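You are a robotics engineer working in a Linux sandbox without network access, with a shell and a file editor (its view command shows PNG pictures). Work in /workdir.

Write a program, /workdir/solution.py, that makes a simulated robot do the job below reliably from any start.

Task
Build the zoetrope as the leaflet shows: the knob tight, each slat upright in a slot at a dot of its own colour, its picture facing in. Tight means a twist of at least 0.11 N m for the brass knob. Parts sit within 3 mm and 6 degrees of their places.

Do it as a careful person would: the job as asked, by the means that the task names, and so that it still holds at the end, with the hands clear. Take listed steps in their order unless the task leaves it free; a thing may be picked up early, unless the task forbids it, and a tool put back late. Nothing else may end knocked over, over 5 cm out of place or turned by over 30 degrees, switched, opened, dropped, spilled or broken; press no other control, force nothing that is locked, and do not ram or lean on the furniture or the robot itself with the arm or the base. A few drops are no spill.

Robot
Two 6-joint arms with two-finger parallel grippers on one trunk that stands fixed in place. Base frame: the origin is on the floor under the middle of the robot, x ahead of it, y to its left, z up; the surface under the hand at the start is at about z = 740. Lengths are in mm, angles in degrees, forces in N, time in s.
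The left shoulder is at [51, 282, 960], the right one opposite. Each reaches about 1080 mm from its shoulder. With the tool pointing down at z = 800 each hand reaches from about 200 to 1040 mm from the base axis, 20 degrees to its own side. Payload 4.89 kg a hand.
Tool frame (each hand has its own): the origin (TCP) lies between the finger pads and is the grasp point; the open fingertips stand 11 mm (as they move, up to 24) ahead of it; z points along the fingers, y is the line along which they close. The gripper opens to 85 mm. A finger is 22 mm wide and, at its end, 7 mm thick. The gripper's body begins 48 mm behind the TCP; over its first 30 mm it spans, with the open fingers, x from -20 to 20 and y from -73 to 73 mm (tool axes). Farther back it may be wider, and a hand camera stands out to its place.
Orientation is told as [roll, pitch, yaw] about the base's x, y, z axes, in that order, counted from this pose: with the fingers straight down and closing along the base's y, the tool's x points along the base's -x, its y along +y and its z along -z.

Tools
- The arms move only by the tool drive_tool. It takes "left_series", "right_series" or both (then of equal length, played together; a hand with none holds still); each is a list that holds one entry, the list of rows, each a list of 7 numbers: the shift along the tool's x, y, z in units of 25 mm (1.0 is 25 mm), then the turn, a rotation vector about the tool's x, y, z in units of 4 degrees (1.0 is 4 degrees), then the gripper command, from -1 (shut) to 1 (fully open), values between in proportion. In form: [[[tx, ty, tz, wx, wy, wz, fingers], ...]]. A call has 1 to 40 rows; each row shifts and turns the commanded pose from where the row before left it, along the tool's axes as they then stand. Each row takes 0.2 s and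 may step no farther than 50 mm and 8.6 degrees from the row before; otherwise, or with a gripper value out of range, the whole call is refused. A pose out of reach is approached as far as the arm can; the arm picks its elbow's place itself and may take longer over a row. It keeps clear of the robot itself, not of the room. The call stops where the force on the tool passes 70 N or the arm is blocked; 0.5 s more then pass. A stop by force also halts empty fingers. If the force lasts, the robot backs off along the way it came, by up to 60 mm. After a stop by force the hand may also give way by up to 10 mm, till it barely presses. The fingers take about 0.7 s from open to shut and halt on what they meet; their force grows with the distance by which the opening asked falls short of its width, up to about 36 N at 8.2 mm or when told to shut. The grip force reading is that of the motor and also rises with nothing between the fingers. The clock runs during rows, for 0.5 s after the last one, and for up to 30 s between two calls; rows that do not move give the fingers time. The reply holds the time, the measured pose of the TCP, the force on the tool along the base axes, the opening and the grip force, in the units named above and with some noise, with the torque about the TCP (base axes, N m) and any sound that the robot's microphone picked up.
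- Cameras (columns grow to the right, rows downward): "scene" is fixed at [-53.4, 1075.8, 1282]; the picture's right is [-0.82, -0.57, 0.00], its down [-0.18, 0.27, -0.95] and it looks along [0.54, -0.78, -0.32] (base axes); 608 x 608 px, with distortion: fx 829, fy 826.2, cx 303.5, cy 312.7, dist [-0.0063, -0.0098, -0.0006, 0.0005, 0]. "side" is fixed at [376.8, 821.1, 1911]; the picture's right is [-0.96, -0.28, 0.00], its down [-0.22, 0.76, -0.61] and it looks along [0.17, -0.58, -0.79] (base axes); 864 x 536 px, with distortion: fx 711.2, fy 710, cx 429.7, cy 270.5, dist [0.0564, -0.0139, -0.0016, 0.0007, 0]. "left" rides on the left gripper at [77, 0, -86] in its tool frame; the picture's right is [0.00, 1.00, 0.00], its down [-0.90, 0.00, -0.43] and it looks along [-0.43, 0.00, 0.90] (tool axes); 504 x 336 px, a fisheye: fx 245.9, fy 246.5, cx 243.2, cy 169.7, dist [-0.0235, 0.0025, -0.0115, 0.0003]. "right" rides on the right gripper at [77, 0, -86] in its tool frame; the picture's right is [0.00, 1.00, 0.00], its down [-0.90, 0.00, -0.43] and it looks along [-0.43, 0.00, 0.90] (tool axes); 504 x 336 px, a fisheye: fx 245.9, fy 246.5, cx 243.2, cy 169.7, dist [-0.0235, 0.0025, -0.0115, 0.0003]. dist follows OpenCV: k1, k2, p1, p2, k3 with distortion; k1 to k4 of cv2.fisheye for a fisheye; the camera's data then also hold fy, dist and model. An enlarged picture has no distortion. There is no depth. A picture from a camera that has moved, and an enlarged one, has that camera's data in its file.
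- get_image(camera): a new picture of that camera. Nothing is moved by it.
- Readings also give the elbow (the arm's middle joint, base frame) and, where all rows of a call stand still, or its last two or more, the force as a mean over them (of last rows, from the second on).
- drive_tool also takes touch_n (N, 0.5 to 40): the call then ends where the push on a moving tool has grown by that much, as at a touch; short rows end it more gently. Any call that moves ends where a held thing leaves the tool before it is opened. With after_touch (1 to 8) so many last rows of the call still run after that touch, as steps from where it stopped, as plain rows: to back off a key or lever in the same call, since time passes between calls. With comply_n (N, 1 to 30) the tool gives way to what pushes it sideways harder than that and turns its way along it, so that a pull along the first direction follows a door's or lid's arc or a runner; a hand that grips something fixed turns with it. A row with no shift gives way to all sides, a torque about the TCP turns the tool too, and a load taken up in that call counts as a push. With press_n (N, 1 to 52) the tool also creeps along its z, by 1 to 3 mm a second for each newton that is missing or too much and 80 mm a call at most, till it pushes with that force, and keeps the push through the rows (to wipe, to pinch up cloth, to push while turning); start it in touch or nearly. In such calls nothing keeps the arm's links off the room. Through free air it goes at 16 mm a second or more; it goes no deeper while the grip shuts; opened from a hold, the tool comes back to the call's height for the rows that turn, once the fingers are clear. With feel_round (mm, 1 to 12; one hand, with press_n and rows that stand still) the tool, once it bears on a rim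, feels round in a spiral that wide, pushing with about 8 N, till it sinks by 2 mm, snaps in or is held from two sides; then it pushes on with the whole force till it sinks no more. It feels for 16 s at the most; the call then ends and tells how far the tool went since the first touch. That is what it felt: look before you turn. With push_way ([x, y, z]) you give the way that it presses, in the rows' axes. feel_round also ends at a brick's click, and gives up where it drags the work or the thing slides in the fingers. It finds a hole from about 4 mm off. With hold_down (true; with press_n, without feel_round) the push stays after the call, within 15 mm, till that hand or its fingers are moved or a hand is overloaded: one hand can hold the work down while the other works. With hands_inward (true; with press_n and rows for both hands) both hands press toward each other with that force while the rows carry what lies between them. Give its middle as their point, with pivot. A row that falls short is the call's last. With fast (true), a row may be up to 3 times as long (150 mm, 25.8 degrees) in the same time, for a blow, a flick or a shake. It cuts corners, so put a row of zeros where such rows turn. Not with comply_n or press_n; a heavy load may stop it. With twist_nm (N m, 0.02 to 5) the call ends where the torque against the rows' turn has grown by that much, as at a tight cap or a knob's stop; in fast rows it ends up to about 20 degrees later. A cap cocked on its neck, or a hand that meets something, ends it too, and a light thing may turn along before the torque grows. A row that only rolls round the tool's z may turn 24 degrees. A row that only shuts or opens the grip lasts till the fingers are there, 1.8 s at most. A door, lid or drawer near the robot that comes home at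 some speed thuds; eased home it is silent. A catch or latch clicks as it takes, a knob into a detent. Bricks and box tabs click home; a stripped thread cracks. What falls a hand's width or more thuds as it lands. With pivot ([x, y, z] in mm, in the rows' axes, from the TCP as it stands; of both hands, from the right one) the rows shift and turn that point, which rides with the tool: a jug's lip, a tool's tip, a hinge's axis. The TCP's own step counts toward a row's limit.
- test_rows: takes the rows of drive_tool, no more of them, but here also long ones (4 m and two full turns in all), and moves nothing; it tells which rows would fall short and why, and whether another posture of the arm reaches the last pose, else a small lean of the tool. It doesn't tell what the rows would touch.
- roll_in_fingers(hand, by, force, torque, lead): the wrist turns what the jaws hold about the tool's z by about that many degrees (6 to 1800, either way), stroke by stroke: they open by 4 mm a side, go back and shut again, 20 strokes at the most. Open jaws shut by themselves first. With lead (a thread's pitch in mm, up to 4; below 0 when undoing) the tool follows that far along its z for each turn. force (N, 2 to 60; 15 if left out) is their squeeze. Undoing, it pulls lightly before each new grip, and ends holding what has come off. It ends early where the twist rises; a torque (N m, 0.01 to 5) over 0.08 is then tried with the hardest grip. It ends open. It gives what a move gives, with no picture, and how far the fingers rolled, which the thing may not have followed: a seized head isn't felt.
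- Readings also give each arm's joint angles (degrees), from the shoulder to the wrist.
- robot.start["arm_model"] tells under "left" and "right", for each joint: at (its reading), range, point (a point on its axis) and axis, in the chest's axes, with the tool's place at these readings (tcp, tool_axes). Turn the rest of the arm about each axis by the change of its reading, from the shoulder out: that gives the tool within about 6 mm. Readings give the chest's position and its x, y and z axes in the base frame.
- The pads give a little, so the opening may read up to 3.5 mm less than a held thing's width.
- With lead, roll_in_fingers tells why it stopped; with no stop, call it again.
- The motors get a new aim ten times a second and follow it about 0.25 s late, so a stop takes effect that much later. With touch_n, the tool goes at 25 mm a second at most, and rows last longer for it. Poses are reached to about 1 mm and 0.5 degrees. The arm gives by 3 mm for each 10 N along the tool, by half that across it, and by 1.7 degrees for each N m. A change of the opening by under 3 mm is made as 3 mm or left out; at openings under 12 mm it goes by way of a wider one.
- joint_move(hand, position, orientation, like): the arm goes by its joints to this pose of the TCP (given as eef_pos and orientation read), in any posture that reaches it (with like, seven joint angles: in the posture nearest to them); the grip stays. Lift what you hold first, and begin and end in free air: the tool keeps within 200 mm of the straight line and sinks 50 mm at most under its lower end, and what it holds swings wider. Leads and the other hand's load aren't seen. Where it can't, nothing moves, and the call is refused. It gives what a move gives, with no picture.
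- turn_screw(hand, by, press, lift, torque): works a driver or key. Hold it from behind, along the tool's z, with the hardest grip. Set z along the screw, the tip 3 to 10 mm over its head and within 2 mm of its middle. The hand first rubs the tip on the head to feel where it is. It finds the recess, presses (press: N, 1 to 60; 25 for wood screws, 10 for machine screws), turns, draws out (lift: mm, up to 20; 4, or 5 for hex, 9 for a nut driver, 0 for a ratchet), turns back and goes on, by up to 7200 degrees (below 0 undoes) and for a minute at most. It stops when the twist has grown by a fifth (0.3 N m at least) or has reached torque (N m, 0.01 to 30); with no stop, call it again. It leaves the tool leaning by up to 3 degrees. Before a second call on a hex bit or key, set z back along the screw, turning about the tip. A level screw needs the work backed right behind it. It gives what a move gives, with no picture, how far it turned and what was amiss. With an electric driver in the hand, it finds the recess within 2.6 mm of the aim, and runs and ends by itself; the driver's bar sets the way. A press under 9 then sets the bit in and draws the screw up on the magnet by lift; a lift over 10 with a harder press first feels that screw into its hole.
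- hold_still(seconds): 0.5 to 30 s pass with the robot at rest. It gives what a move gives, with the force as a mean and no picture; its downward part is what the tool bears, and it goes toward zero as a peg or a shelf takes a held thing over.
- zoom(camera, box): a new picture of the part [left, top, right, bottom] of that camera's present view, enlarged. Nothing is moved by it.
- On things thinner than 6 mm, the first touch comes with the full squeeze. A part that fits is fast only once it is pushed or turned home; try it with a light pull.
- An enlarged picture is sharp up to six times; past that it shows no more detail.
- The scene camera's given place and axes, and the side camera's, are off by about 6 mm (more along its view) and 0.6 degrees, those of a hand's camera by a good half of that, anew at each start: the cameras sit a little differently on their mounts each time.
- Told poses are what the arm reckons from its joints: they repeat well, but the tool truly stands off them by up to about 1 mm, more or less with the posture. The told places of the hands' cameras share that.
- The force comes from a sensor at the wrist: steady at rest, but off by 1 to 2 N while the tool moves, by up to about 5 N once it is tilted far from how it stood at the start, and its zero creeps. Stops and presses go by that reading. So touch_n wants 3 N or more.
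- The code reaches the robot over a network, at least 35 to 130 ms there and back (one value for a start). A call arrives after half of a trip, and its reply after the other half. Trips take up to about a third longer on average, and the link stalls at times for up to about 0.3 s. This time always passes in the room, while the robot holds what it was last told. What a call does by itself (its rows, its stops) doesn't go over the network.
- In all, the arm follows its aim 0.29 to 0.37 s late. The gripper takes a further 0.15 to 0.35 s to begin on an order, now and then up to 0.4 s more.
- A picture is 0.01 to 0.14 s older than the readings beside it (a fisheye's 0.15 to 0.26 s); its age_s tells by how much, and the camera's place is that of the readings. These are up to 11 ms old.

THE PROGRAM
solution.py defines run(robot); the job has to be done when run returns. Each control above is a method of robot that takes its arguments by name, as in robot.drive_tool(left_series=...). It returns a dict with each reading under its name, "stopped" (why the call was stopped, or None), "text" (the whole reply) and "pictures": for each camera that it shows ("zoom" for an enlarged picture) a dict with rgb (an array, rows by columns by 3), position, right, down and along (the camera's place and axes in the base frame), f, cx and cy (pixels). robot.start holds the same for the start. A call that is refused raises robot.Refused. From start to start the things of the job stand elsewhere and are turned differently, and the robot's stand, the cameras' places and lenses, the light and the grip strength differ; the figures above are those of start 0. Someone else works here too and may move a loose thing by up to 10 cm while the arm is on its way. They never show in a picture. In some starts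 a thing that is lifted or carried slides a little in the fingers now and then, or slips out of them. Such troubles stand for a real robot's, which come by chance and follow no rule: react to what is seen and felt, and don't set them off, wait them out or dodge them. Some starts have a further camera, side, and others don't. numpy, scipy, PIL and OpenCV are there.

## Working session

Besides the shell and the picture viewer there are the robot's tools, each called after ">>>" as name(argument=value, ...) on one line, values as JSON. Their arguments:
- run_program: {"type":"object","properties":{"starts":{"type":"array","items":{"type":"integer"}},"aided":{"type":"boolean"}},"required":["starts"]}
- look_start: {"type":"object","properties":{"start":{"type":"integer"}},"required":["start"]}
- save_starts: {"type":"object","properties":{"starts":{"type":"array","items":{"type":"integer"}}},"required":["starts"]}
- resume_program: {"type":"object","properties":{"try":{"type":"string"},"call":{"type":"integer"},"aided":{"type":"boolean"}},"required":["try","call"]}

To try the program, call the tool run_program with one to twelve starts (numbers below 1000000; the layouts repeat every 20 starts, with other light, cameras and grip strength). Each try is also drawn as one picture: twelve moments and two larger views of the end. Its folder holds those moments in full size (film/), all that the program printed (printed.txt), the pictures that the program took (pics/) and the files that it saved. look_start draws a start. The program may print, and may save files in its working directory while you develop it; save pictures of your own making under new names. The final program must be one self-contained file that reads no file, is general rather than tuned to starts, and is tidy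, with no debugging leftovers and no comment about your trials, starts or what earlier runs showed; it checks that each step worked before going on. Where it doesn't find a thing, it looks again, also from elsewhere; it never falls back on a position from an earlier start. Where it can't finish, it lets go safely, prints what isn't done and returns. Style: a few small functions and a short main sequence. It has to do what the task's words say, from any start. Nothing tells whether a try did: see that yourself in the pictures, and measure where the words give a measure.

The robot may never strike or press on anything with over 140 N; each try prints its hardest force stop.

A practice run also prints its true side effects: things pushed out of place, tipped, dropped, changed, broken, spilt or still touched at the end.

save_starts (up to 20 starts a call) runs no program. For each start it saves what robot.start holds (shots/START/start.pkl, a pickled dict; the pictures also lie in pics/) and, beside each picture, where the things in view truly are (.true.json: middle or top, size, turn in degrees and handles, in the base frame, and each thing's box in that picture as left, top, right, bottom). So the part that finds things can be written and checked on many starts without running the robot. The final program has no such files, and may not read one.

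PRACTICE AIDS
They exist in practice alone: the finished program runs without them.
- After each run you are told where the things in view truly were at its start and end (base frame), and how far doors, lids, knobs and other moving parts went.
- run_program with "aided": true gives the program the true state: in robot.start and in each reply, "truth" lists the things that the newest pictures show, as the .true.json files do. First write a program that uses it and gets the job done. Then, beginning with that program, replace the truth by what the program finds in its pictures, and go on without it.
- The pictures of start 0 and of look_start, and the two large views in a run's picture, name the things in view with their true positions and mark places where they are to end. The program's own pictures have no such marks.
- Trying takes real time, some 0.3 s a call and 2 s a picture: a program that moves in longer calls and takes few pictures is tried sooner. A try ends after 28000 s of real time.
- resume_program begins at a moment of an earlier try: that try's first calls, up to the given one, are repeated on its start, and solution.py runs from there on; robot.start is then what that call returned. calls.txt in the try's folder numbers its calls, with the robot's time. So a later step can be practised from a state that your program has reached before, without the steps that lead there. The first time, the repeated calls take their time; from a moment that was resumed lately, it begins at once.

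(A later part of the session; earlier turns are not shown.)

```bash
cd /workdir; wc -l dev/src/*.py; cat dev/src/10_core.py
```

```text
  353 dev/src/10_core.py
  139 dev/src/20_parts.py
  137 dev/src/30_edges.py
  207 dev/src/40_bench.py
  134 dev/src/50_handle.py
  233 dev/src/60_build.py
 1203 total
"""Builds the zoetrope in the leaflet's order: collar, bearing, disc, bearing, washer, knob, twelve slats.

Everything is found with the two hand cameras, which are first calibrated on a ball bearing.
Lengths are in mm, angles in degrees, forces in N; places are in the base frame unless said otherwise.
"""
import itertools
from dataclasses import dataclass

import cv2
import numpy as np
from scipy.ndimage import map_coordinates
from scipy.optimize import least_squares
from scipy.spatial.transform import Rotation

X, Y, Z = np.eye(3)
POINTING_DOWN = np.diag([-1.0, 1.0, -1.0])
MAT_GUESS = 749.0
TRAVEL_Z, STRIDE = 975.0, 45.0
WRIST_RANGE = 165.0
ARM_LENGTH, WRIST_OUT, WRIST_ASIDE, WRIST_TO_TCP = 817.0, 100.0, 134.0, 242.0


class Trouble(Exception):
    """A step did not work."""


class Slipped(Trouble):
    """A part has left the fingers."""


# ---------------------------------------------------------------- geometry

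def turn(vector):
    """Rotation matrix of a rotation vector in degrees."""
    return Rotation.from_rotvec(np.asarray(vector, float), degrees=True).as_matrix()


def turn_of(matrix):
    return Rotation.from_matrix(matrix).as_rotvec(degrees=True)


def tool(yaw=0.0, pitch=0.0, roll=0.0):
    """Tool axes for an orientation as the robot tells it."""
    return turn(yaw * Z) @ turn(pitch * Y) @ turn(roll * X) @ POINTING_DOWN


def wrap(angle, period=360.0):
    return (angle + period / 2) % period - period / 2


def bearing_of(vector):
    """Direction of a vector seen from above."""
    return np.degrees(np.arctan2(vector[1], vector[0]))


def yaw_of(axes):
    """Yaw of tool axes once their lean is taken out."""
    return bearing_of(-(swing(axes[:, 2], -Z) @ axes)[:, 0])


def swing(a, b):
    """The smallest rotation that takes direction a to direction b."""
    axis = np.cross(a, b)
    return turn(unit(axis) * np.degrees(np.arctan2(np.linalg.norm(axis), a @ b)))


def unit(vectors):
    return vectors / (np.linalg.norm(vectors, axis=-1, keepdims=True) + 1e-12)


def spokes(angles):
    """Level unit vectors at these angles."""
    angles = np.radians(angles)
    return np.stack([np.cos(angles), np.sin(angles), 0 * angles], -1)


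def at_height(point, z):
    return np.array([point[0], point[1], z])


def apart(a, b):
    """Level distance between two places."""
    return float(np.hypot(a[0] - b[0], a[1] - b[1]))


@dataclass
class Pose:
    place: np.ndarray
    axes: np.ndarray

    def __call__(self, points):
        """Points of this frame, in its parent frame."""
        return np.asarray(points, float) @ self.axes.T + self.place

    def __matmul__(self, other):
        return Pose(self(other.place), self.axes @ other.axes)

    def inverse(self):
        return Pose(-self.place @ self.axes, self.axes.T)

    def nudged(self, change):
        """Shifted by change[:3] and turned by change[3:], along and about its own axes."""
        return self @ Pose(np.asarray(change[:3], float), turn(change[3:]))

    def raised(self, by):
        return Pose(self.place + by * Z, self.axes)

    def at(self, height):
        return Pose(at_height(self.place, height), self.axes)

    @property
    def tilt(self):
        return float(np.degrees(np.arccos(np.clip(self.axes[2, 2], -1, 1))))


def upright(place, yaw=0.0):
    return Pose(np.asarray(place, float), turn(yaw * Z))


# ---------------------------------------------------------------- pictures

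class Picture:
    """An enlarged (distortion-free) picture of a hand's camera."""

    def __init__(self, shot, hand):
        self.rgb = shot["rgb"]
        self.focal = shot["f"]
        self.middle = np.array([shot["cx"], shot["cy"]])
        self.told = Pose(np.array(shot["position"]), np.stack([shot["right"], shot["down"], shot["along"]], 1))
        self.hand = hand
        self.tool = hand.pose
        self.gap = hand.gap
        self.fields = {}
        self.correct(hand.camera_error)

    def correct(self, camera_error):
        self.camera = self.told.nudged(camera_error)

    def pixels(self, points):
        local = (np.asarray(points, float) - self.camera.place) @ self.camera.axes
        return local[..., :2] / np.maximum(local[..., 2:], 1.0) * self.focal + self.middle

    def on_level(self, pixels, z):
        """Where the rays through these pixels reach the height z."""
        flat = (np.asarray(pixels, float) - self.middle) / self.focal
        rays = np.concatenate([flat, np.ones_like(flat[..., :1])], -1) @ self.camera.axes.T
        return self.camera.place + rays * (z - self.camera.place[2]) / np.minimum(rays[..., 2:], -1e-3)

    def scale(self, point):
        """Pixels per mm at this place."""
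        return self.focal / max((point - self.camera.place) @ self.camera.axes[:, 2], 1.0)

    def holds(self, points):
        pixels = self.pixels(points)
        return np.all((pixels > 2) & (pixels < np.array(self.rgb.shape[1::-1]) - 3), axis=-1)

    def colours(self, points):
        pixels = np.clip(np.rint(self.pixels(points)).astype(int), 0, np.array(self.rgb.shape[1::-1]) - 1)
        return cv2.blur(self.rgb, (3, 3))[pixels[..., 1], pixels[..., 0]].astype(np.float32)

    def falls(self, measure, shrink=1):
        """How fast and which way (as complex numbers) a measure of the colour falls, per pixel."""
        if (measure, shrink) not in self.fields:
            small = cv2.resize(self.rgb.astype(np.float32), None, fx=1 / shrink, fy=1 / shrink,
                               interpolation=cv2.INTER_AREA)
            down, right = np.gradient(cv2.GaussianBlur(measure(small), (0, 0), 1.0))
            self.fields[measure, shrink] = -(right + 1j * down).astype(np.complex64)
        return self.fields[measure, shrink]

    def directions(self, measure, shrink):
        """The same with every clear edge at strength 1, and an empty border."""
        if (measure, -shrink) not in self.fields:
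            falls = self.falls(measure, shrink)
            self.fields[measure, -shrink] = np.pad(falls / np.hypot(np.abs(falls), 0.06), 1)
        return self.fields[measure, -shrink]


# ---------------------------------------------------------------- hands

class Hand:
    """One arm: keeps track of its commanded pose (aim), moves it, and takes pictures."""

    def __init__(self, robot, side):
        self.robot, self.side = robot, side
        self.fingers = 1.0
        self.held = self.taken_at = None
        self.camera_error = np.zeros(6)
        self.read(robot.start)
        self.aim = self.pose
        self.lens = robot.start["pictures"][side]
        self.camera_mount = self.pose.inverse() @ Picture(self.lens, self).told
        self.shoulder = np.array(robot.start["arm_model"][side]["point"][0]) + robot.start["chest position"]

    def call(self, control, **arguments):
        try:
            return getattr(self.robot, control)(**arguments)
        except self.robot.Refused as refusal:
            raise Trouble(f"{control} was refused: {refusal}") from None

    def read(self, reply):
        roll, pitch, yaw = reply[self.side + "_orientation"]
        self.pose = Pose(np.array(reply[self.side + "_eef_pos"], float), tool(yaw, pitch, roll))
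        self.gap = reply[self.side + "_finger_gap"]
        self.force = np.array(reply[self.side + "_force"])
        self.torque = np.array(reply[self.side + "_wrist_torque"])
        self.stopped = reply["stopped"]
        self.text = reply["text"]
        note_reply(self, reply)  #dbg

    def heading(self, place):
        """The yaw at which the wrist is in the middle of its range."""
        out = (place - self.shoulder)[:2]
        aside = np.arcsin(min(WRIST_ASIDE / np.linalg.norm(out), 1.0))
        return bearing_of(out) + np.sign(self.shoulder[1]) * np.degrees(aside)

    def wrist(self, pose):
        return wrap(yaw_of(pose.axes) - self.heading(pose.place))

    def reaches(self, pose):
        """Whether the arm gets there with a little to spare."""
        joint = pose([0, 0, -WRIST_TO_TCP])
        ahead = spokes(self.heading(joint))
        link = unit(np.array([-pose.axes[2, 2], pose.axes[:, 2] @ ahead]))
        span = np.array([ahead, Z]) @ (joint - self.shoulder) - WRIST_OUT * link
        return 220 < np.linalg.norm(span) < ARM_LENGTH - 6 and abs(self.wrist(pose)) <= WRIST_RANGE

    def above(self, pose, height):
        """The pose raised to this height, or as near to it as the arm reaches."""
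        return next(filter(self.reaches, map(pose.at, np.arange(height, pose.place[2], -5.0))), pose)

    def drawn_in(self, pose):
        """The pose moved toward the shoulder until it is within reach."""
        inward = -spokes(bearing_of(pose.place - self.shoulder))
        return next(filter(self.reaches, (Pose(pose.place + by * inward, pose.axes) for by in range(0, 200, 2))), pose)

    def rows(self, poses, step=STRIDE):
        """Rows from the aim through these poses; turns go the way that the wrist allows."""
        rows, here = [], self.aim
        for goal in poses:
            start = here
            spin = self.heading(goal.place) + self.wrist(goal) - self.heading(start.place) - self.wrist(start)
            lean = turn_of((turn(spin * Z) @ start.axes).T @ goal.axes)
            slant = max(np.hypot(*start.axes[:2, 2]), np.hypot(*goal.axes[:2, 2]))
            sweep = WRIST_TO_TCP * np.radians(np.linalg.norm(lean) + abs(spin) * slant)
            count = int(np.ceil(max((np.linalg.norm(goal.place - start.place) + sweep) / step,
                                    (abs(spin) + np.linalg.norm(lean)) / 8.4, 1)))
            for share in np.arange(1, count + 1) / count:
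                pose = Pose(start.place + share * (goal.place - start.place),
                            turn(share * spin * Z) @ start.axes @ turn(share * lean))
                if share < 1 and sweep > STRIDE:
                    pose = self.drawn_in(pose)
                change = here.inverse() @ pose
                rows.append([*(change.place / 25).tolist(), *(turn_of(change.axes) / 4).tolist(), self.fingers])
                here = pose
        return rows

    def rest(self, count):
        return [[0.0] * 6 + [self.fingers]] * count

    def drive(self, rows, **options):
        for first in range(0, len(rows), 40):
            note_call(self, rows[first:first + 40], options)  #dbg
            self.read(self.call("drive_tool", **{self.side + "_series": [rows[first:first + 40]]}, **options))
            if self.stopped:
                break
        if self.held and self.gap < self.held.kind.width / 2:
            lost, self.held, self.aim = self.held, None, self.pose
            raise Slipped(f"the {lost.kind.name} slipped out of the fingers")

    def move(self, *poses, step=STRIDE):
        """Through free air."""
        self.drive(self.rows(poses, step) + self.rest(2))
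        self.aim = poses[-1]
        miss = self.pose.inverse() @ self.aim
        if np.linalg.norm(miss.place) > 2.0 or np.linalg.norm(turn_of(miss.axes)) > 0.7 or self.stopped:
            self.aim = self.pose
        if np.linalg.norm(miss.place) > 20.0 or np.linalg.norm(turn_of(miss.axes)) > 6.0 or self.stopped:
            raise Trouble(f"the {self.side} hand did not get to {np.round(poses[-1].place)}")

    def feel(self, goal, step, touch=5.0, **options):
        """Slowly toward the goal; tells whether it touched something on the way."""
        self.drive(self.rows([goal], step), touch_n=touch, **options)
        touched = bool(self.stopped)
        self.aim = self.pose if touched or options else goal
        return touched

    def rise(self, by, step=STRIDE):
        self.move(self.aim.raised(by), step=step)

    def back_off(self, by):
        """Straight up from a contact, which may have left the aim off the true pose."""
        self.aim = self.pose
        self.drive(self.rows([self.pose.raised(by)], 8) + self.rest(2))
        self.aim = self.pose

    def travel(self, goal):
        """Up, across above everything on the mat, and down to a pose in free air."""
        height = max(TRAVEL_Z, min(self.aim.place[2], goal.place[2]))
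        self.move(self.above(self.aim, height), self.above(goal, height), goal)

    def park(self):
        pose = Pose(np.array([400.0, self.shoulder[1] * 1.25, 1080.0]), tool())
        if np.linalg.norm(self.pose.place - pose.place) > 10:
            self.travel(pose)

    def grip(self, opening):
        self.fingers = float(np.clip(opening / 42.5 - 1, -1, 1))
        self.drive(self.rest(1))
        self.drive(self.rest(1))

    def zoom(self, box):
        width, height = self.lens["rgb"].shape[1::-1]
        left, top, right, bottom = np.clip(box, 0, [width, height] * 2).astype(int).tolist()
        if right - left < 20 or bottom - top < 20:
            raise Trouble("the camera does not face what it should look at")
        reply = self.call("zoom", camera=self.side, box=[left, top, right, bottom])
        note_truth(reply)  #dbg
        return keep(Picture(reply["pictures"]["zoom"], self))  #dbg
        return Picture(reply["pictures"]["zoom"], self)

    def look(self, place, radius):
        """An enlarged picture of a ball of this radius round the place."""
        local = (self.pose @ self.camera_mount).nudged(self.camera_error).inverse()(place)
        off_axis = np.arctan2(np.hypot(*local[:2]), local[2])
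        pixel = unit(local[:2]) * off_axis * self.lens["f"] + [self.lens["cx"], self.lens["cy"]]
        half = max(np.arctan(radius / np.linalg.norm(local)) * self.lens["f"], 36)
        return self.zoom([*(pixel - half), *(pixel + half)])

    def view(self, place, radius, offset, yaw=0.0, pitch=0.0):
        """Looks at a place from where it lies at this offset from the tool, at the nearest yaw within reach."""
        turns = (tool(yaw + change, pitch) for change in sorted(range(-180, 180, 15), key=abs))
        pose = next(filter(self.reaches, (Pose(place - axes @ offset, axes) for axes in turns)), None)
        if pose is None:
            raise Trouble(f"the {self.side} hand cannot look at {np.round(place)}")
        self.travel(pose)
        return self.look(place, radius)


def fingertips(gap):
    """How far the fingertips stand ahead of the TCP."""
    return np.interp(gap, [20, 30, 42, 55, 85], [24, 23.4, 22, 20, 11])


def gripper_clearance(pose, gap, points):
    """The least distance of these points from the gripper, which is taken as a few boxes."""
    half = gap / 2
    boxes = np.array([[-11, half, 0, 11, half + 7, 6], [-11, half, 6, 11, half + 14, 42],
                      [-16, 0, 42, 16, half + 37, 56], [-20, 0, 56, 20, half + 44, 72],
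                      [-20, 0, 72, 20, 72, 104], [-56, 0, 104, 102, 46, 300]])
    local = pose.inverse()(points)
    local = np.stack([local[:, 0], np.abs(local[:, 1]), fingertips(gap) - local[:, 2]], -1)[:, None]
    outside = np.maximum(boxes[:, :3] - local, local - boxes[:, 3:])
    return float(np.min(np.linalg.norm(np.maximum(outside, 0), axis=-1) + np.minimum(outside.max(-1), 0)))
```

```bash
cd /workdir; cat dev/src/20_parts.py dev/src/30_edges.py
```

```text
# ---------------------------------------------------------------- the parts and what they look like

SLAT_COLOURS = {"red": (200, 45, 45), "orange": (235, 125, 35), "yellow": (225, 195, 40),
                "green": (50, 150, 70), "blue": (40, 95, 200), "purple": (125, 65, 180)}
MAT_COLOUR, BRASS_COLOUR = (150, 125, 100), (170, 125, 40)


def shares(rgb):
    """A colour without its brightness."""
    rgb = np.asarray(rgb, np.float32) + 4
    return rgb / rgb.sum(-1, keepdims=True)


def tint(colour):
    """A measure that is 0 on the mat and 1 on this colour, in light and shade alike."""
    way = shares(colour) - shares(MAT_COLOUR)
    return lambda rgb: shares(rgb) @ way / (way @ way)


def light(rgb):
    return np.sqrt(rgb.max(-1) / rgb.mean()) * 3


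def dark(rgb):
    return -light(rgb)


def white(rgb):
    return np.sqrt(rgb.min(-1) / rgb.mean()) * 3


def hollow(rgb):
    return -white(rgb)


def reddish(rgb):
    return shares(rgb) @ np.float32([12, -24, 12])


def turned_shape(*profile, at=(0, 0, 0)):
    """Points on circles, each given as (radius, height)."""
    return np.concatenate([radius * spokes(np.arange(0, 360, 5.0)) + z * Z + at for radius, z in profile])


def block(xs, ys, zs):
    return np.array(list(itertools.product(xs, ys, zs)), float)


@dataclass(eq=False)
class Kind:
    """A kind of part. Its frame has the origin under its middle and z upward; a slat's picture faces its x."""
    name: str
    patches: list            # (points, measure): the measure is higher inside the points' outline than round it
    body: np.ndarray         # points that the gripper has to keep clear of
    width: float             # between the fingers
    height: float
    tips: float = 0.0        # height of the fingertips over its foot when it is held
    stands: float = 0.0      # height of its foot over the mat
    yaws: tuple = (0.0,)     # turns worth trying when it is looked for
    leans: float = 0.0       # how far it may lean where it stands
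    grain: float = 0.75      # size of the details by which it is looked for

    def middle(self, pose):
        return pose([0, 0, self.height / 2])

    @property
    def radius(self):
        return max(np.linalg.norm(points - self.height / 2 * Z, axis=1).max() for points, _ in self.patches)


brassy = tint(BRASS_COLOUR)
DOT_RING, DOT_Z, SLOT_RING, SLOT_FLOOR, SLOT_MOUTH, DISC_RADIUS = 62.0, 4.3, 78.0, 5.0, 16.0, 91.0
DOTS = DOT_RING * spokes(np.arange(12) * 30.0) + DOT_Z * Z
SPINDLE_TOP, BOSS_TOP, THREAD_PITCH = 104.0, 26.0, 1.25
KNOB_SHAPE = turned_shape((14.7, 4.3), (14.7, 12.5), (12.5, 15.8), (9, 18.3), (4, 20))

BASE = Kind("base", [(block([-64, 64], [-64, 64], [10, 18]), reddish)],
            np.concatenate([block(np.arange(-64, 65, 8), np.arange(-64, 65, 8), [18]),
                            turned_shape((76, 10), (40, BOSS_TOP), (5, SPINDLE_TOP))]),
            128, 18, yaws=tuple(range(0, 90, 5)), grain=2.0)
SPINDLE = Kind("spindle", [(turned_shape((3.1, 0)), white)], turned_shape((5, 0)), 10, 0, stands=SPINDLE_TOP, grain=0.4)
COLLAR = Kind("collar", [(turned_shape((10, 0.6), (10, 17.4)), brassy)], turned_shape((10, 0), (10, 18)), 20, 18, tips=6)
BEARING = Kind("bearing", [(turned_shape((11.9, 9)), dark), (turned_shape((7.6, 9)), light)], turned_shape((15, 9)),
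               30, 9, tips=-1.5, stands=7)
WASHER = Kind("washer", [(turned_shape((12, 0.5), (12, 8.5)), white), (turned_shape((5.3, 8.4)), hollow)],
              turned_shape((12, 9)), 24, 9, tips=-1, stands=7)
KNOB = Kind("knob", [(KNOB_SHAPE, brassy)], KNOB_SHAPE, 29, 20.5, tips=2)
DISC = Kind("disc", [(turned_shape((8.4, 0), at=dot), light) for dot in DOTS],
            turned_shape((DISC_RADIUS, 5), (83, SLOT_MOUTH), (22, 30)),
            43.5, 30, tips=11, stands=7, yaws=tuple(np.arange(0, 30, 3.75)), leans=5, grain=2.0)
SLAT = Kind("slat", [(block([1.6], [-14, 14], [17, 65.5]), white)],
            np.concatenate([block([-1.5, 1.5], np.arange(-17, 18, 4.25), [40, 78]), block([-5, 5], np.arange(-22, 23, 4), [10])]),
            3, 78, tips=54, yaws=tuple(range(0, 360, 15)), leans=1.5)
SLAT_PLATE = block([-39, 39], [-17, 17], [0, 3])
FALLEN_SLATS = {colour: Kind("slat", [(SLAT_PLATE, tint(rgb))], SLAT_PLATE, 34, 3, tips=-4,
                             yaws=tuple(np.arange(0, 180, 7.5)), leans=12, grain=1.4)
                for colour, rgb in SLAT_COLOURS.items()}

# What goes on the spindle, in order, each with the height of its top over the mat once it is seated.
STACK = [(COLLAR, 44.0), (BEARING, 53.0), (DISC, 78.0), (BEARING, 83.0), (WASHER, 92.0)]


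def postures(kind, middle):
    """The ways in which a part may rest with its middle at this place; the collar may lie on its side."""
    turns = [turn(yaw * Z) for yaw in kind.yaws]
    if kind is COLLAR:
        turns += [turn(yaw * Z) @ turn(90 * Y) for yaw in range(0, 180, 20)]
    return [Pose(middle - axes[:, 2] * kind.height / 2, axes) for axes in turns]


def hue_misfit(colours):
    """How far each of these colours is in hue from each slat colour."""
    hues = [np.angle(np.asarray(rgb, float) @ np.exp(2j * np.pi * np.arange(3) / 3), deg=True)
            for rgb in (colours, list(SLAT_COLOURS.values()))]
    return np.abs(wrap(hues[0][..., None] - hues[1]))


def slat_colour(picture, pose):
    frame = picture.colours(pose(block([1.5], [-10, -5, 0, 5, 10], [70, 73])))
    return list(SLAT_COLOURS)[np.argmin(hue_misfit(np.median(frame, axis=0)))]


def slat_within(picture, fallen, pose):
    """The frame of a slat that lies flat, in the frame in which it was found. Its top corners are cut off."""
    corners = fallen.patches[0][1](picture.colours(pose(block([-38.2, 38.2], [-16.2, 16.2], [3]))))
    rim, panel = (np.median(white(picture.colours(pose(block(xs, [-11, -5, 5, 11], [3]))))) for xs in ([-33, 33], [-16, 0, 16]))
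    up, front = np.sign(corners[:2].sum() - corners[2:].sum()) * X, np.sign(panel - 1.15 * rim) * Z
    dbg("slat within", corners, rim, panel)  #dbg
    return Pose(1.5 * Z - 39 * up, np.stack([front, np.cross(up, front), up], 1))


def slots_of(picture, disc):
    """A slat's pose in each slot: red, orange, yellow, green, blue, purple and so on round the disc."""
    misfit = hue_misfit(picture.colours(disc(DOTS)))
    rounds = [(first + way * np.arange(12)) % 12 for first in range(6) for way in (1, -1)]
    order = min(rounds, key=lambda dots: misfit[dots, np.arange(12) % 6].sum())
    if np.median(misfit[order, np.arange(12) % 6]) > 20:
        raise Trouble("the colours of the disc's dots are unclear")
    return [disc @ upright(SLOT_RING * spokes(30.0 * dot) + SLOT_FLOOR * Z, 30.0 * dot + 180) for dot in order]
# ---------------------------------------------------------------- fitting a part's outlines to pictures

def outline(picture, pose, points, count):
    """Points (in the part's frame) spread along the outline of a convex patch, with its outward normals in pixels."""
    pixels = picture.pixels(pose(points))
    hull = cv2.convexHull(pixels.astype(np.float32), returnPoints=False)[:, 0]
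    hull = np.append(hull, hull[0])
    sides = np.diff(pixels[hull], axis=0)
    run = np.append(0, np.cumsum(np.linalg.norm(sides, axis=1)))
    along = np.interp((np.arange(count) + 0.5) / count * run[-1], run, np.arange(len(hull)))
    side = np.minimum(along.astype(int), len(sides) - 1)
    share = (along - side)[:, None]
    return points[hull[side]] * (1 - share) + points[hull[side + 1]] * share, unit(sides[side] @ [[0, -1], [1, 0]])


def shows(picture, kind, pose):
    """A slat's panel shows only from the front."""
    return kind is not SLAT or unit(picture.camera.place - kind.middle(pose)) @ pose.axes[:, 0] > 0.15


def match(picture, kind, pose, radius):
    """Shifts the part, level and by up to radius, to where its outlines agree best: (agreement up to 1, pose)."""
    middle = kind.middle(pose)
    shrink = max(1, int(picture.scale(middle) * kind.grain + 0.3))
    half = int(np.ceil(radius * picture.scale(middle) / shrink))
    window = np.arange(-half, half + 1)
    count = max(40 // len(kind.patches), 8)
    score = 0.0
    for points, measure in kind.patches:
        local, normals = outline(picture, pose, points, count)
        field = picture.directions(measure, shrink)
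        at = np.rint((picture.pixels(pose(local)) + 0.5) / shrink + 0.5).astype(int)
        rows = np.clip(at[:, 1, None, None] + window[:, None], 0, field.shape[0] - 1)
        columns = np.clip(at[:, 0, None, None] + window, 0, field.shape[1] - 1)
        score = score + (field[rows, columns] * (normals @ [1, -1j])[:, None, None].astype(np.complex64)).real.mean(0)
    row, column = np.unravel_index(np.argmax(score), score.shape)
    shifted = picture.on_level(picture.pixels(middle) + window[[column, row]] * shrink, middle[2])
    return score[row, column] / len(kind.patches), Pose(pose.place + shifted - middle, pose.axes)


@dataclass
class Edges:
    """Where a picture shows the edges that belong to points of a part."""
    picture: Picture
    points: np.ndarray
    normals: np.ndarray
    pixels: np.ndarray
    clear: np.ndarray

    def misses(self, pose):
        return np.sum((self.picture.pixels(pose(self.points)) - self.pixels) * self.normals, axis=1)

    def quality(self, pose):
        """The share of the outline that has an edge where it should."""
        allowed = max(0.45 * self.picture.scale(pose.place), 1.2)
        return float(np.mean(self.clear & (np.abs(self.misses(pose)) < allowed)))


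def find_edges(picture, kind, pose, reach):
    """Looks across the outlines, up to reach (mm) either way, for the steepest fall of each patch's measure."""
    scale = picture.scale(kind.middle(pose))
    steps = np.arange(-1.0, 1.01, 0.05) * max(reach * scale, 2.0)
    found = []
    for points, measure in kind.patches:
        local, normals = outline(picture, pose, points, max(160 // len(kind.patches), 24))
        at = picture.pixels(pose(local))
        lines = at[:, None] + steps[:, None] * normals[:, None]
        slopes = map_coordinates(picture.falls(measure), [lines[..., 1], lines[..., 0]], order=1)
        fall = (slopes * (normals @ [1, -1j])[:, None]).real
        peak = np.maximum(fall - 0.7 * fall.max(1, keepdims=True), 0)
        peak *= np.abs(steps - steps[fall.argmax(1), None]) < 3
        offset = peak @ steps / (peak.sum(1) + 1e-9)
        clear = (fall.max(1) > 0.025) & (np.abs(offset) < 0.85 * steps[-1])
        found.append((local, normals, at + offset[:, None] * normals, clear))
    return Edges(picture, *map(np.concatenate, zip(*found)))


def solve(edges, pose, frame, freedom, camera_freedom=0.0):
    """The pose that lays the outlines on the edges, and the camera's error if that is left free.

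    freedom tells how far the pose may be off: along and about the axes of frame.
    """
    spread = np.concatenate([freedom, camera_freedom * np.array([3, 3, 3, 0.35, 0.35, 0.35]), [0.5]])
    free = np.flatnonzero(spread)
    in_frame = frame.inverse() @ pose

    def apply(values):
        change = np.zeros(13)
        change[free] = values * spread[free]
        if camera_freedom:
            for seen in edges:
                seen.picture.correct(change[6:12])
        return frame.nudged(change[:6]) @ in_frame, change[6:12], change[12]

    def misses(values):
        moved, _, swell = apply(values)
        gaps = np.concatenate([(seen.misses(moved) + swell)[seen.clear] for seen in edges])
        return np.concatenate([0.6 * gaps / (1 + gaps ** 2 / 1.5) ** (0.2 if camera_freedom else 0.4), values])

    return apply(least_squares(misses, np.zeros(len(free)), max_nfev=40).x)[:2]


def fit(pictures, kind, guess, freedom, frame=None):
    """Refines a pose that is within about 2 mm: (pose, its quality in the worst picture, edges)."""
    pose = guess
    for reach in (2.5 * kind.grain + 0.3, 1.3 * kind.grain + 0.2, 0.8):
        edges = [find_edges(picture, kind, pose, reach) for picture in pictures]
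        pose = solve(edges, guess, frame or upright(kind.middle(guess)), freedom)[0]
    note_fit(pictures, kind, pose, edges)  #dbg
    return pose, min(seen.quality(pose) for seen in edges), edges


def spot(picture, kind, guesses, radius, height_freedom=0.0):
    """Finds a part in one picture, near the best of these guesses: (pose, quality, edges)."""
    matches = sorted((match(picture, kind, guess, radius) for guess in guesses if shows(picture, kind, guess)),
                     key=lambda found: -found[0])
    if not matches:
        raise Trouble(f"the {kind.name} does not face the camera")
    fits = [fit([picture], kind, pose, [3, 3, height_freedom, kind.leans, kind.leans, 8]) for _, pose in matches[:3]]
    return max(fits, key=lambda found: found[1])


def search(pictures, kind, floors):
    """Likely places of such parts on floors of these heights, the best first: (agreement, pose, picture)."""
    found = []
    grid = block(np.arange(280, 1050, 56), np.arange(-720, 620, 56), np.add(floors, kind.stands + kind.height / 2))
    for picture in pictures:
        for middle in grid[picture.holds(grid)]:
            tries = [match(picture, kind, pose, 29) for pose in postures(kind, middle) if shows(picture, kind, pose)]
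            if tries:
                found.append((*max(tries, key=lambda one: one[0]), picture))
        picture.fields.clear()
    distinct = []
    for one in sorted(found, key=lambda one: -one[0]):
        if one[0] > 0.5 and all(apart(one[1].place, other[1].place) > max(kind.radius, 22) for other in distinct):
            distinct.append(one)
    return distinct
```

```bash
cd /workdir; cat dev/src/40_bench.py dev/src/50_handle.py
```

```text
# ---------------------------------------------------------------- finding things

OVERHEAD, ASLANT = np.array([77.0, 0, 160]), np.array([-45.0, 0, 160])
FROM_HIGH_UP = np.array([-70.0, 0, 270])
RING_VIEWS = [(ASLANT, 45, 0), (ASLANT, -45, 0), (ASLANT, 110, 0), (ASLANT, -110, 0)]
SLAT_VIEWS = [(ASLANT, 30, 0), (ASLANT, -30, 0), (ASLANT, 0, -10)]
CALIBRATION_VIEWS = [((77, 0, 160), 0, 0), ((77, 0, 160), 80, 0), ((77, 0, 160), 160, 0), ((77, 0, 160), -80, 0),
                     ((77, 0, 290), -40, 0), ((77, 0, 160), 0, -30), ((0, 0, 190), 120, 25), ((30, 70, 160), 0, 0),
                     ((0, 0, 170), -70, -25)]
KIT = {BASE: 1, DISC: 1, SLAT: 12, BEARING: 2, WASHER: 1, KNOB: 1, COLLAR: 1}


@dataclass(eq=False)
class Part:
    kind: Kind
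    pose: Pose
    colour: str = ""

    def __str__(self):
        return f"{self.colour} {self.kind.name}".strip()


class Bench:
    """The two hands and what they have seen."""

    def __init__(self, robot):
        self.left, self.right = Hand(robot, "left"), Hand(robot, "right")
        self.mat = MAT_GUESS
        self.loose = dict(KIT)    # how many parts of each kind are still to be fitted
        self.parts = []           # where they were seen
        self.strays = []          # places where a missing part may have come to lie
        self.fixtures = []        # points of the base and of empty holders
        self.spindle = None       # its tip
        self.slots = None
        self.filled = set()
        self.surveys = 0

    def other(self, hand):
        return self.right if hand is self.left else self.left

    def use(self, hand):
        """Gives this hand the room."""
        self.other(hand).park()
        return hand

    def nearer(self, place):
        return self.left if place[1] > self.spindle[1] else self.right

    def photograph(self):
        """Pictures of the whole table, each time from other places."""
        shift, pictures = [(0, 0), (-45, 55), (25, -60)][self.surveys % 3], []
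        self.surveys += 1
        for hand, columns in ((self.left, (330, 80)), (self.right, (-420, -170))):
            self.use(hand).grip(85)
            for y, xs in zip(columns, ((450, 620, 790), (790, 620, 450))):
                for x in xs:
                    hand.travel(hand.drawn_in(Pose(np.array([x + shift[0], y + shift[1], 1080.0]), tool())))
                    pictures.append(hand.zoom([125, 25, 361, 215]))
        return pictures

    def survey(self, pictures):
        self.parts = []
        for kind, count in self.loose.items():
            found = [Part(kind, pose, slat_colour(picture, pose) if kind is SLAT else "")
                     for _, pose, picture in (search(pictures, kind, [self.mat]) if count else [])
                     if not self.covered(picture, kind.middle(pose))]
            self.parts += found[:count]
        dbg("survey", *[f"\n     {p} {np.round(p.pose.place)} {p.pose.tilt:.0f}" for p in self.parts])  #dbg

    def covered(self, picture, place):
        """Whether the picture shows another part, or the zoetrope itself, at this place."""
        solids = [part.pose(part.kind.body) for part in self.parts if part.kind is not SLAT] + self.fixtures[:1]
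        if not self.loose[DISC]:
            solids.append(turned_shape((DISC_RADIUS, -55), (SLOT_RING + 3, 28), at=self.spindle))
        pixel = tuple(picture.pixels(place))
        return any(cv2.pointPolygonTest(cv2.convexHull(picture.pixels(points).astype(np.float32)), pixel, False) > 0
                   for points in solids)

    def known(self, kind, colour=""):
        """The likeliest place of such a part. If none is left, looks the table over again, also for a fallen one."""
        def candidates():
            return [part for part in self.parts + self.strays if (part.kind.name, part.colour) == (kind.name, colour)]

        if not candidates():
            pictures = self.photograph()
            self.survey(pictures)
            if self.spindle is not None:
                stray = FALLEN_SLATS.get(colour, kind)
                self.strays = [Part(stray, pose, colour)
                               for _, pose, _ in search(pictures, stray, self.mat + np.array([-5, 22, 52]))
                               if apart(stray.middle(pose), self.spindle) > 22][:3]
                dbg("strays", *[f"\n     {p} {np.round(p.pose.place)} {p.pose.tilt:.0f}" for p in self.strays])  #dbg
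        if not candidates():
            raise Trouble(f"no {Part(kind, None, colour)} is in sight")
        return candidates()[0]

    def forget(self, part):
        self.parts, self.strays = ([other for other in parts if other is not part] for parts in (self.parts, self.strays))

    def obstacles(self, part):
        solids = self.fixtures + [other.pose(other.kind.body) for other in self.parts if other is not part]
        if not self.loose[DISC]:
            solids.append(upright(at_height(self.spindle, self.mat + STACK[2][1] - DISC.height))(DISC.body))
        return np.concatenate(solids + [self.slots[index](SLAT.body) for index in self.filled])


def viewing_yaw(part):
    return bearing_of(-part.pose.axes[:, 0]) if part.kind is SLAT else 0.0


def confirm(hand, part):
    """Checks from a safe height that the part is what and where it was thought to be."""
    kind, middle = part.kind, part.kind.middle(part.pose)
    picture = hand.view(middle, kind.radius + 32, FROM_HIGH_UP, viewing_yaw(part))
    part.pose, quality, _ = spot(picture, kind, postures(kind, middle), 22, height_freedom=6)
    dbg("confirm", part, part.pose.place, quality)  #dbg
    return quality > 0.6 and (kind is not SLAT or slat_colour(picture, part.pose) == part.colour)


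def measure(hand, part, calibrate):
    """Makes the part's pose exact from several views; can work out how the camera sits on the hand as well."""
    kind, pictures, edges = part.kind, [], []
    views = CALIBRATION_VIEWS if calibrate else SLAT_VIEWS if kind is SLAT else RING_VIEWS
    for offset, yaw, pitch in views:
        picture = hand.view(kind.middle(part.pose), kind.radius + 16, offset, viewing_yaw(part) + yaw, pitch)
        _, quality, seen = spot(picture, kind, [part.pose], 14, height_freedom=4)
        if quality > 0.6:
            pictures.append(picture)
            edges += seen
        if len(pictures) == 2 and not calibrate:
            break
    if len(pictures) < max(len(views) - 2, 2):
        return False
    frame, freedom = upright(kind.middle(part.pose)), [10, 10, 10, kind.leans, kind.leans, 5]
    for _ in range(2):
        pose, camera_error = solve(edges, part.pose, frame, freedom, float(calibrate))
        edges = [find_edges(picture, kind, pose, 0.8) for picture in pictures]
    qualities = [seen.quality(pose) for seen in edges]
    dbg("measure", part, pose.place, "tilt", pose.tilt, "yaw", bearing_of(pose.axes[:, 0]), np.array(qualities), camera_error)  #dbg
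    if min(qualities) < 0.55:
        return False
    part.pose = pose
    if calibrate:
        hand.camera_error = camera_error
    return True


def examine(bench, hand, part, calibrate=False):
    """Finds the part's exact pose; a part that is not there stays forgotten."""
    bench.forget(part)
    if not (confirm(hand, part) and measure(hand, part, calibrate)):
        raise Trouble(f"the {part} is not where it was seen")
    if part.kind is SLAT and abs(part.pose.place[2] - bench.mat) < 3:
        part.pose = part.pose.at(bench.mat)
    bench.parts.insert(0, part)


def find_base(bench):
    base = bench.known(BASE)
    bench.forget(base)
    bench.loose[BASE] = 0
    bench.fixtures = [base.pose(BASE.body)]
    bench.spindle = base.pose([0, 0, SPINDLE_TOP])


def calibrate_on(bench, hand, kind):
    """Works out how this hand's camera sits; a bearing on its peg tells the height of the mat as well."""
    part = bench.known(kind)
    examine(bench, bench.use(hand), part, calibrate=True)
    if kind is BEARING:
        bench.mat = part.pose.place[2] - BEARING.stands
        bench.spindle[2] = bench.mat + SPINDLE_TOP


def find_spindle(bench, hand):
    """The tip of the spindle as this hand's camera sees it from straight above."""
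    for yaw in (0, 60, -60):
        picture = hand.view(bench.spindle, 18, OVERHEAD - 50 * Z, yaw)
        pose, quality, _ = spot(picture, SPINDLE, [upright(bench.spindle)], 9)
        dbg("spindle", hand.side, pose.place, quality)  #dbg
        if quality > 0.7:
            bench.spindle = pose.place
            return
    raise Trouble("the tip of the spindle is not in sight")


def look_at_disc(bench, hand, yaw=0.0):
    """Finds the slots of the disc on the spindle; they keep their order from one look to the next."""
    middle = at_height(bench.spindle, bench.mat + STACK[2][1] - DISC.height / 2)
    picture = hand.view(middle + 25 * Z, 118, (55, 0, 190), yaw)
    _, guess = max((match(picture, DISC, pose, 6) for pose in postures(DISC, middle)), key=lambda one: one[0])
    disc, quality, _ = fit([picture], DISC, guess, [3, 3, 0.3, 0, 0, 3])
    dbg("disc", hand.side, disc.place, bearing_of(disc.axes[:, 0]), quality)  #dbg
    if quality < 0.6:
        raise Trouble("the disc's dots are not in sight")
    slots, last = slots_of(picture, disc.at(guess.place[2])), bench.slots
    if last and apart(slots[0].place, last[0].place) > apart(slots[6].place, last[0].place):
        slots = slots[6:] + slots[:6]
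    bench.slots = slots
    return picture


def slat_at(picture, slot):
    """The pose of the slat that the picture shows at this slot, or None."""
    pose, quality, _ = fit([picture], SLAT, match(picture, SLAT, slot, 7)[1], [3, 3, 0.5, 3, 3, 2])
    dbg("slat at", quality, slot.inverse()(SLAT.middle(pose)) - 39 * Z, pose.tilt)  #dbg
    return pose if quality > 0.6 else None
# ---------------------------------------------------------------- taking and carrying

NUDGES = sorted(((2.2 * x, 2.2 * y, 0) for x in range(-2, 3) for y in range(-2, 3) if abs(x * y) < 4), key=np.linalg.norm)


def opening_for(kind):
    return kind.width + 13


def grasps(part):
    """Ways to take a part: (tool pose, the part's pose in the tool). A ring that lies on its side is taken aslant."""
    kind, pose = part.kind, part.pose
    if pose.tilt < 45:
        yaws = (90, -90) if kind is SLAT else (0, 180) if part.colour else range(0, 360, 15)
        holds = [Pose((kind.tips + fingertips(kind.width)) * Z, tool(yaw)) for yaw in yaws]
        return [(pose @ hold, hold.inverse()) for hold in holds]
    found, middle = [], kind.middle(pose)
    for yaw in bearing_of(pose.axes[:, 2]) + np.array([0, 180]):
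        axes, lying = tool(yaw, 45), turn(yaw * Z) @ turn(90 * Y)
        grasp = Pose(middle - axes[:, 2] * (fingertips(kind.width) - 1.5), axes)
        found.append((grasp, grasp.inverse() @ Pose(middle - lying[:, 2] * kind.height / 2, lying)))
    return found


def hand_over(pose):
    """The pose from which the hand goes down slowly: its fingertips are still above the slats."""
    return pose.at(max(pose.place[2] + 55, MAT_GUESS + 135))


def still_there(hand, part):
    pose, quality, _ = spot(hand.look(part.kind.middle(part.pose), part.kind.radius + 12), part.kind, [part.pose], 4)
    dbg("before closing", pose.place - part.pose.place, quality)  #dbg
    return quality > 0.3 and apart(pose.place, part.pose.place) < 2.5


def grab(bench, hand, part, suits):
    """Grips the part in the roomiest way that suits what follows."""
    kind, points, opening = part.kind, bench.obstacles(part), opening_for(part.kind)
    bench.forget(part)
    options = [(min(gripper_clearance(grasp, opening, points), 12) - abs(hand.wrist(grasp)) / 60, grasp, held)
               for grasp, held in grasps(part) if hand.reaches(hand_over(grasp)) and suits(held)]
    room, grasp, held = max(options, key=lambda option: option[0], default=(-np.inf, None, None))
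    dbg("take", part, "room", room, "yaw", grasp and yaw_of(grasp.axes))  #dbg
    if room < -4:
        raise Trouble(f"the {hand.side} hand has no way to take the {part}")
    hand.grip(opening)
    hand.travel(hand_over(grasp))
    touched = hand.feel(grasp.raised(25), 5) or hand.feel(grasp, 3)
    if hand.pose.place[2] < grasp.place[2] + 5 and (kind is SLAT or still_there(hand, part)):
        if touched:
            hand.back_off(fingertips(kind.width) - fingertips(opening) + 0.2)
        hand.grip(0)
        if abs(hand.gap - kind.width) < 2.0:
            held = hand.pose.inverse() @ part.pose if part.pose.tilt < 45 else held
            hand.held, hand.taken_at = Part(kind, Pose(held.place * [1, 0, 1], held.axes), part.colour), hand.pose
            note_held(hand, "gripped")  #dbg
            return
        hand.grip(opening)
    hand.back_off(30)
    raise Trouble(f"the fingers missed the {part}")


def take(bench, hand, part, suits):
    grab(bench, hand, part, suits)
    if part.kind is SLAT and part.pose.place[2] == bench.mat:
        bench.fixtures.append(part.pose(SLAT.body[SLAT.body[:, 2] < 20]))
    hand.rise(18, step=5)
    hand.move(hand.above(hand.aim, TRAVEL_Z))
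    note_held(hand, "lifted")  #dbg


def let_go(hand):
    opening, hand.held = opening_for(hand.held.kind), None
    hand.grip(opening)
    hand.aim = hand.pose


def lower_into(hand, entrance, depth, enough):
    """Lowers the held part by feel into or on to its seat; where it lands on the rim, it tries beside that place.

    At the tool pose `entrance` the part's foot is level with the rim; it has gone in once it is `enough` lower.
    """
    def sink(nudge):
        goal = Pose(entrance.place + turn(yaw_of(entrance.axes) * Z) @ nudge - depth * Z, entrance.axes)
        if sunk:
            hand.back_off(max(entrance.place[2] - hand.pose.place[2], 0) + 6)
            hand.move(goal.at(hand.aim.place[2]))
        for _ in range(2):
            if not hand.feel(Pose(at_height(hand.aim.place, goal.place[2]), goal.axes), 1.2, comply_n=2):
                break
        dbg("sunk", hand.held, nudge, entrance.place[2] - hand.pose.place[2], "of", depth, "moved", hand.pose.place[:2] - goal.place[:2])  #dbg
        return entrance.place[2] - hand.pose.place[2]

    sunk = {}
    if not hand.feel(entrance.raised(9), 5):
        note_held(hand, "check")  #dbg
        for nudge in NUDGES:
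            sunk[nudge] = sink(nudge)
            best = max(sunk, key=sunk.get)
            needed = enough + min(0, *sunk.values())
            if sunk[best] > needed and (best == nudge or sink(best) > needed):
                return
    hand.back_off(25)
    raise Trouble(f"the {hand.held} did not go into its place")


def put_back(bench, hand):
    """Lowers what the hand holds, by feel, to where it was taken from."""
    try:
        bench.use(hand).travel(hand.above(hand.taken_at, TRAVEL_Z))
        if not hand.feel(hand.taken_at.raised(12), 5):
            hand.feel(hand.taken_at.raised(-5), 1.2, comply_n=2)
    except Trouble as trouble:
        print("While putting a part back:", trouble)
    if hand.held:
        bench.parts.insert(0, Part(hand.held.kind, hand.taken_at @ hand.held.pose, hand.held.colour))
        let_go(hand)
    hand.back_off(30)


def take_fallen_slat(bench, hand, part, suits):
    """The other hand picks the slat up by its edges and holds it upright for this one to take."""
    helper = bench.use(bench.other(hand))
    examine(bench, helper, part)
    picture = helper.view(part.kind.middle(part.pose), 55, OVERHEAD)
    slat = slat_within(picture, part.kind, spot(picture, part.kind, [part.pose], 3)[0])
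    take(bench, helper, part, lambda held: (held @ slat).axes[0, 2] < 0)
    helper.travel(Pose(at_height(bench.spindle - 130 * X, 1000), tool(-45 * np.sign(helper.shoulder[1]), -90)))
    grab(bench, hand, Part(SLAT, helper.pose @ helper.held.pose @ slat, part.colour), suits)
    lying, helper.held = helper.taken_at @ helper.held.pose, None
    hand.taken_at = upright(lying.place) @ hand.held.pose.inverse()
    helper.grip(opening_for(part.kind))
    helper.move(helper.aim.nudged([0, 0, -70, 0, 0, 0]), step=10)
    helper.park()
```

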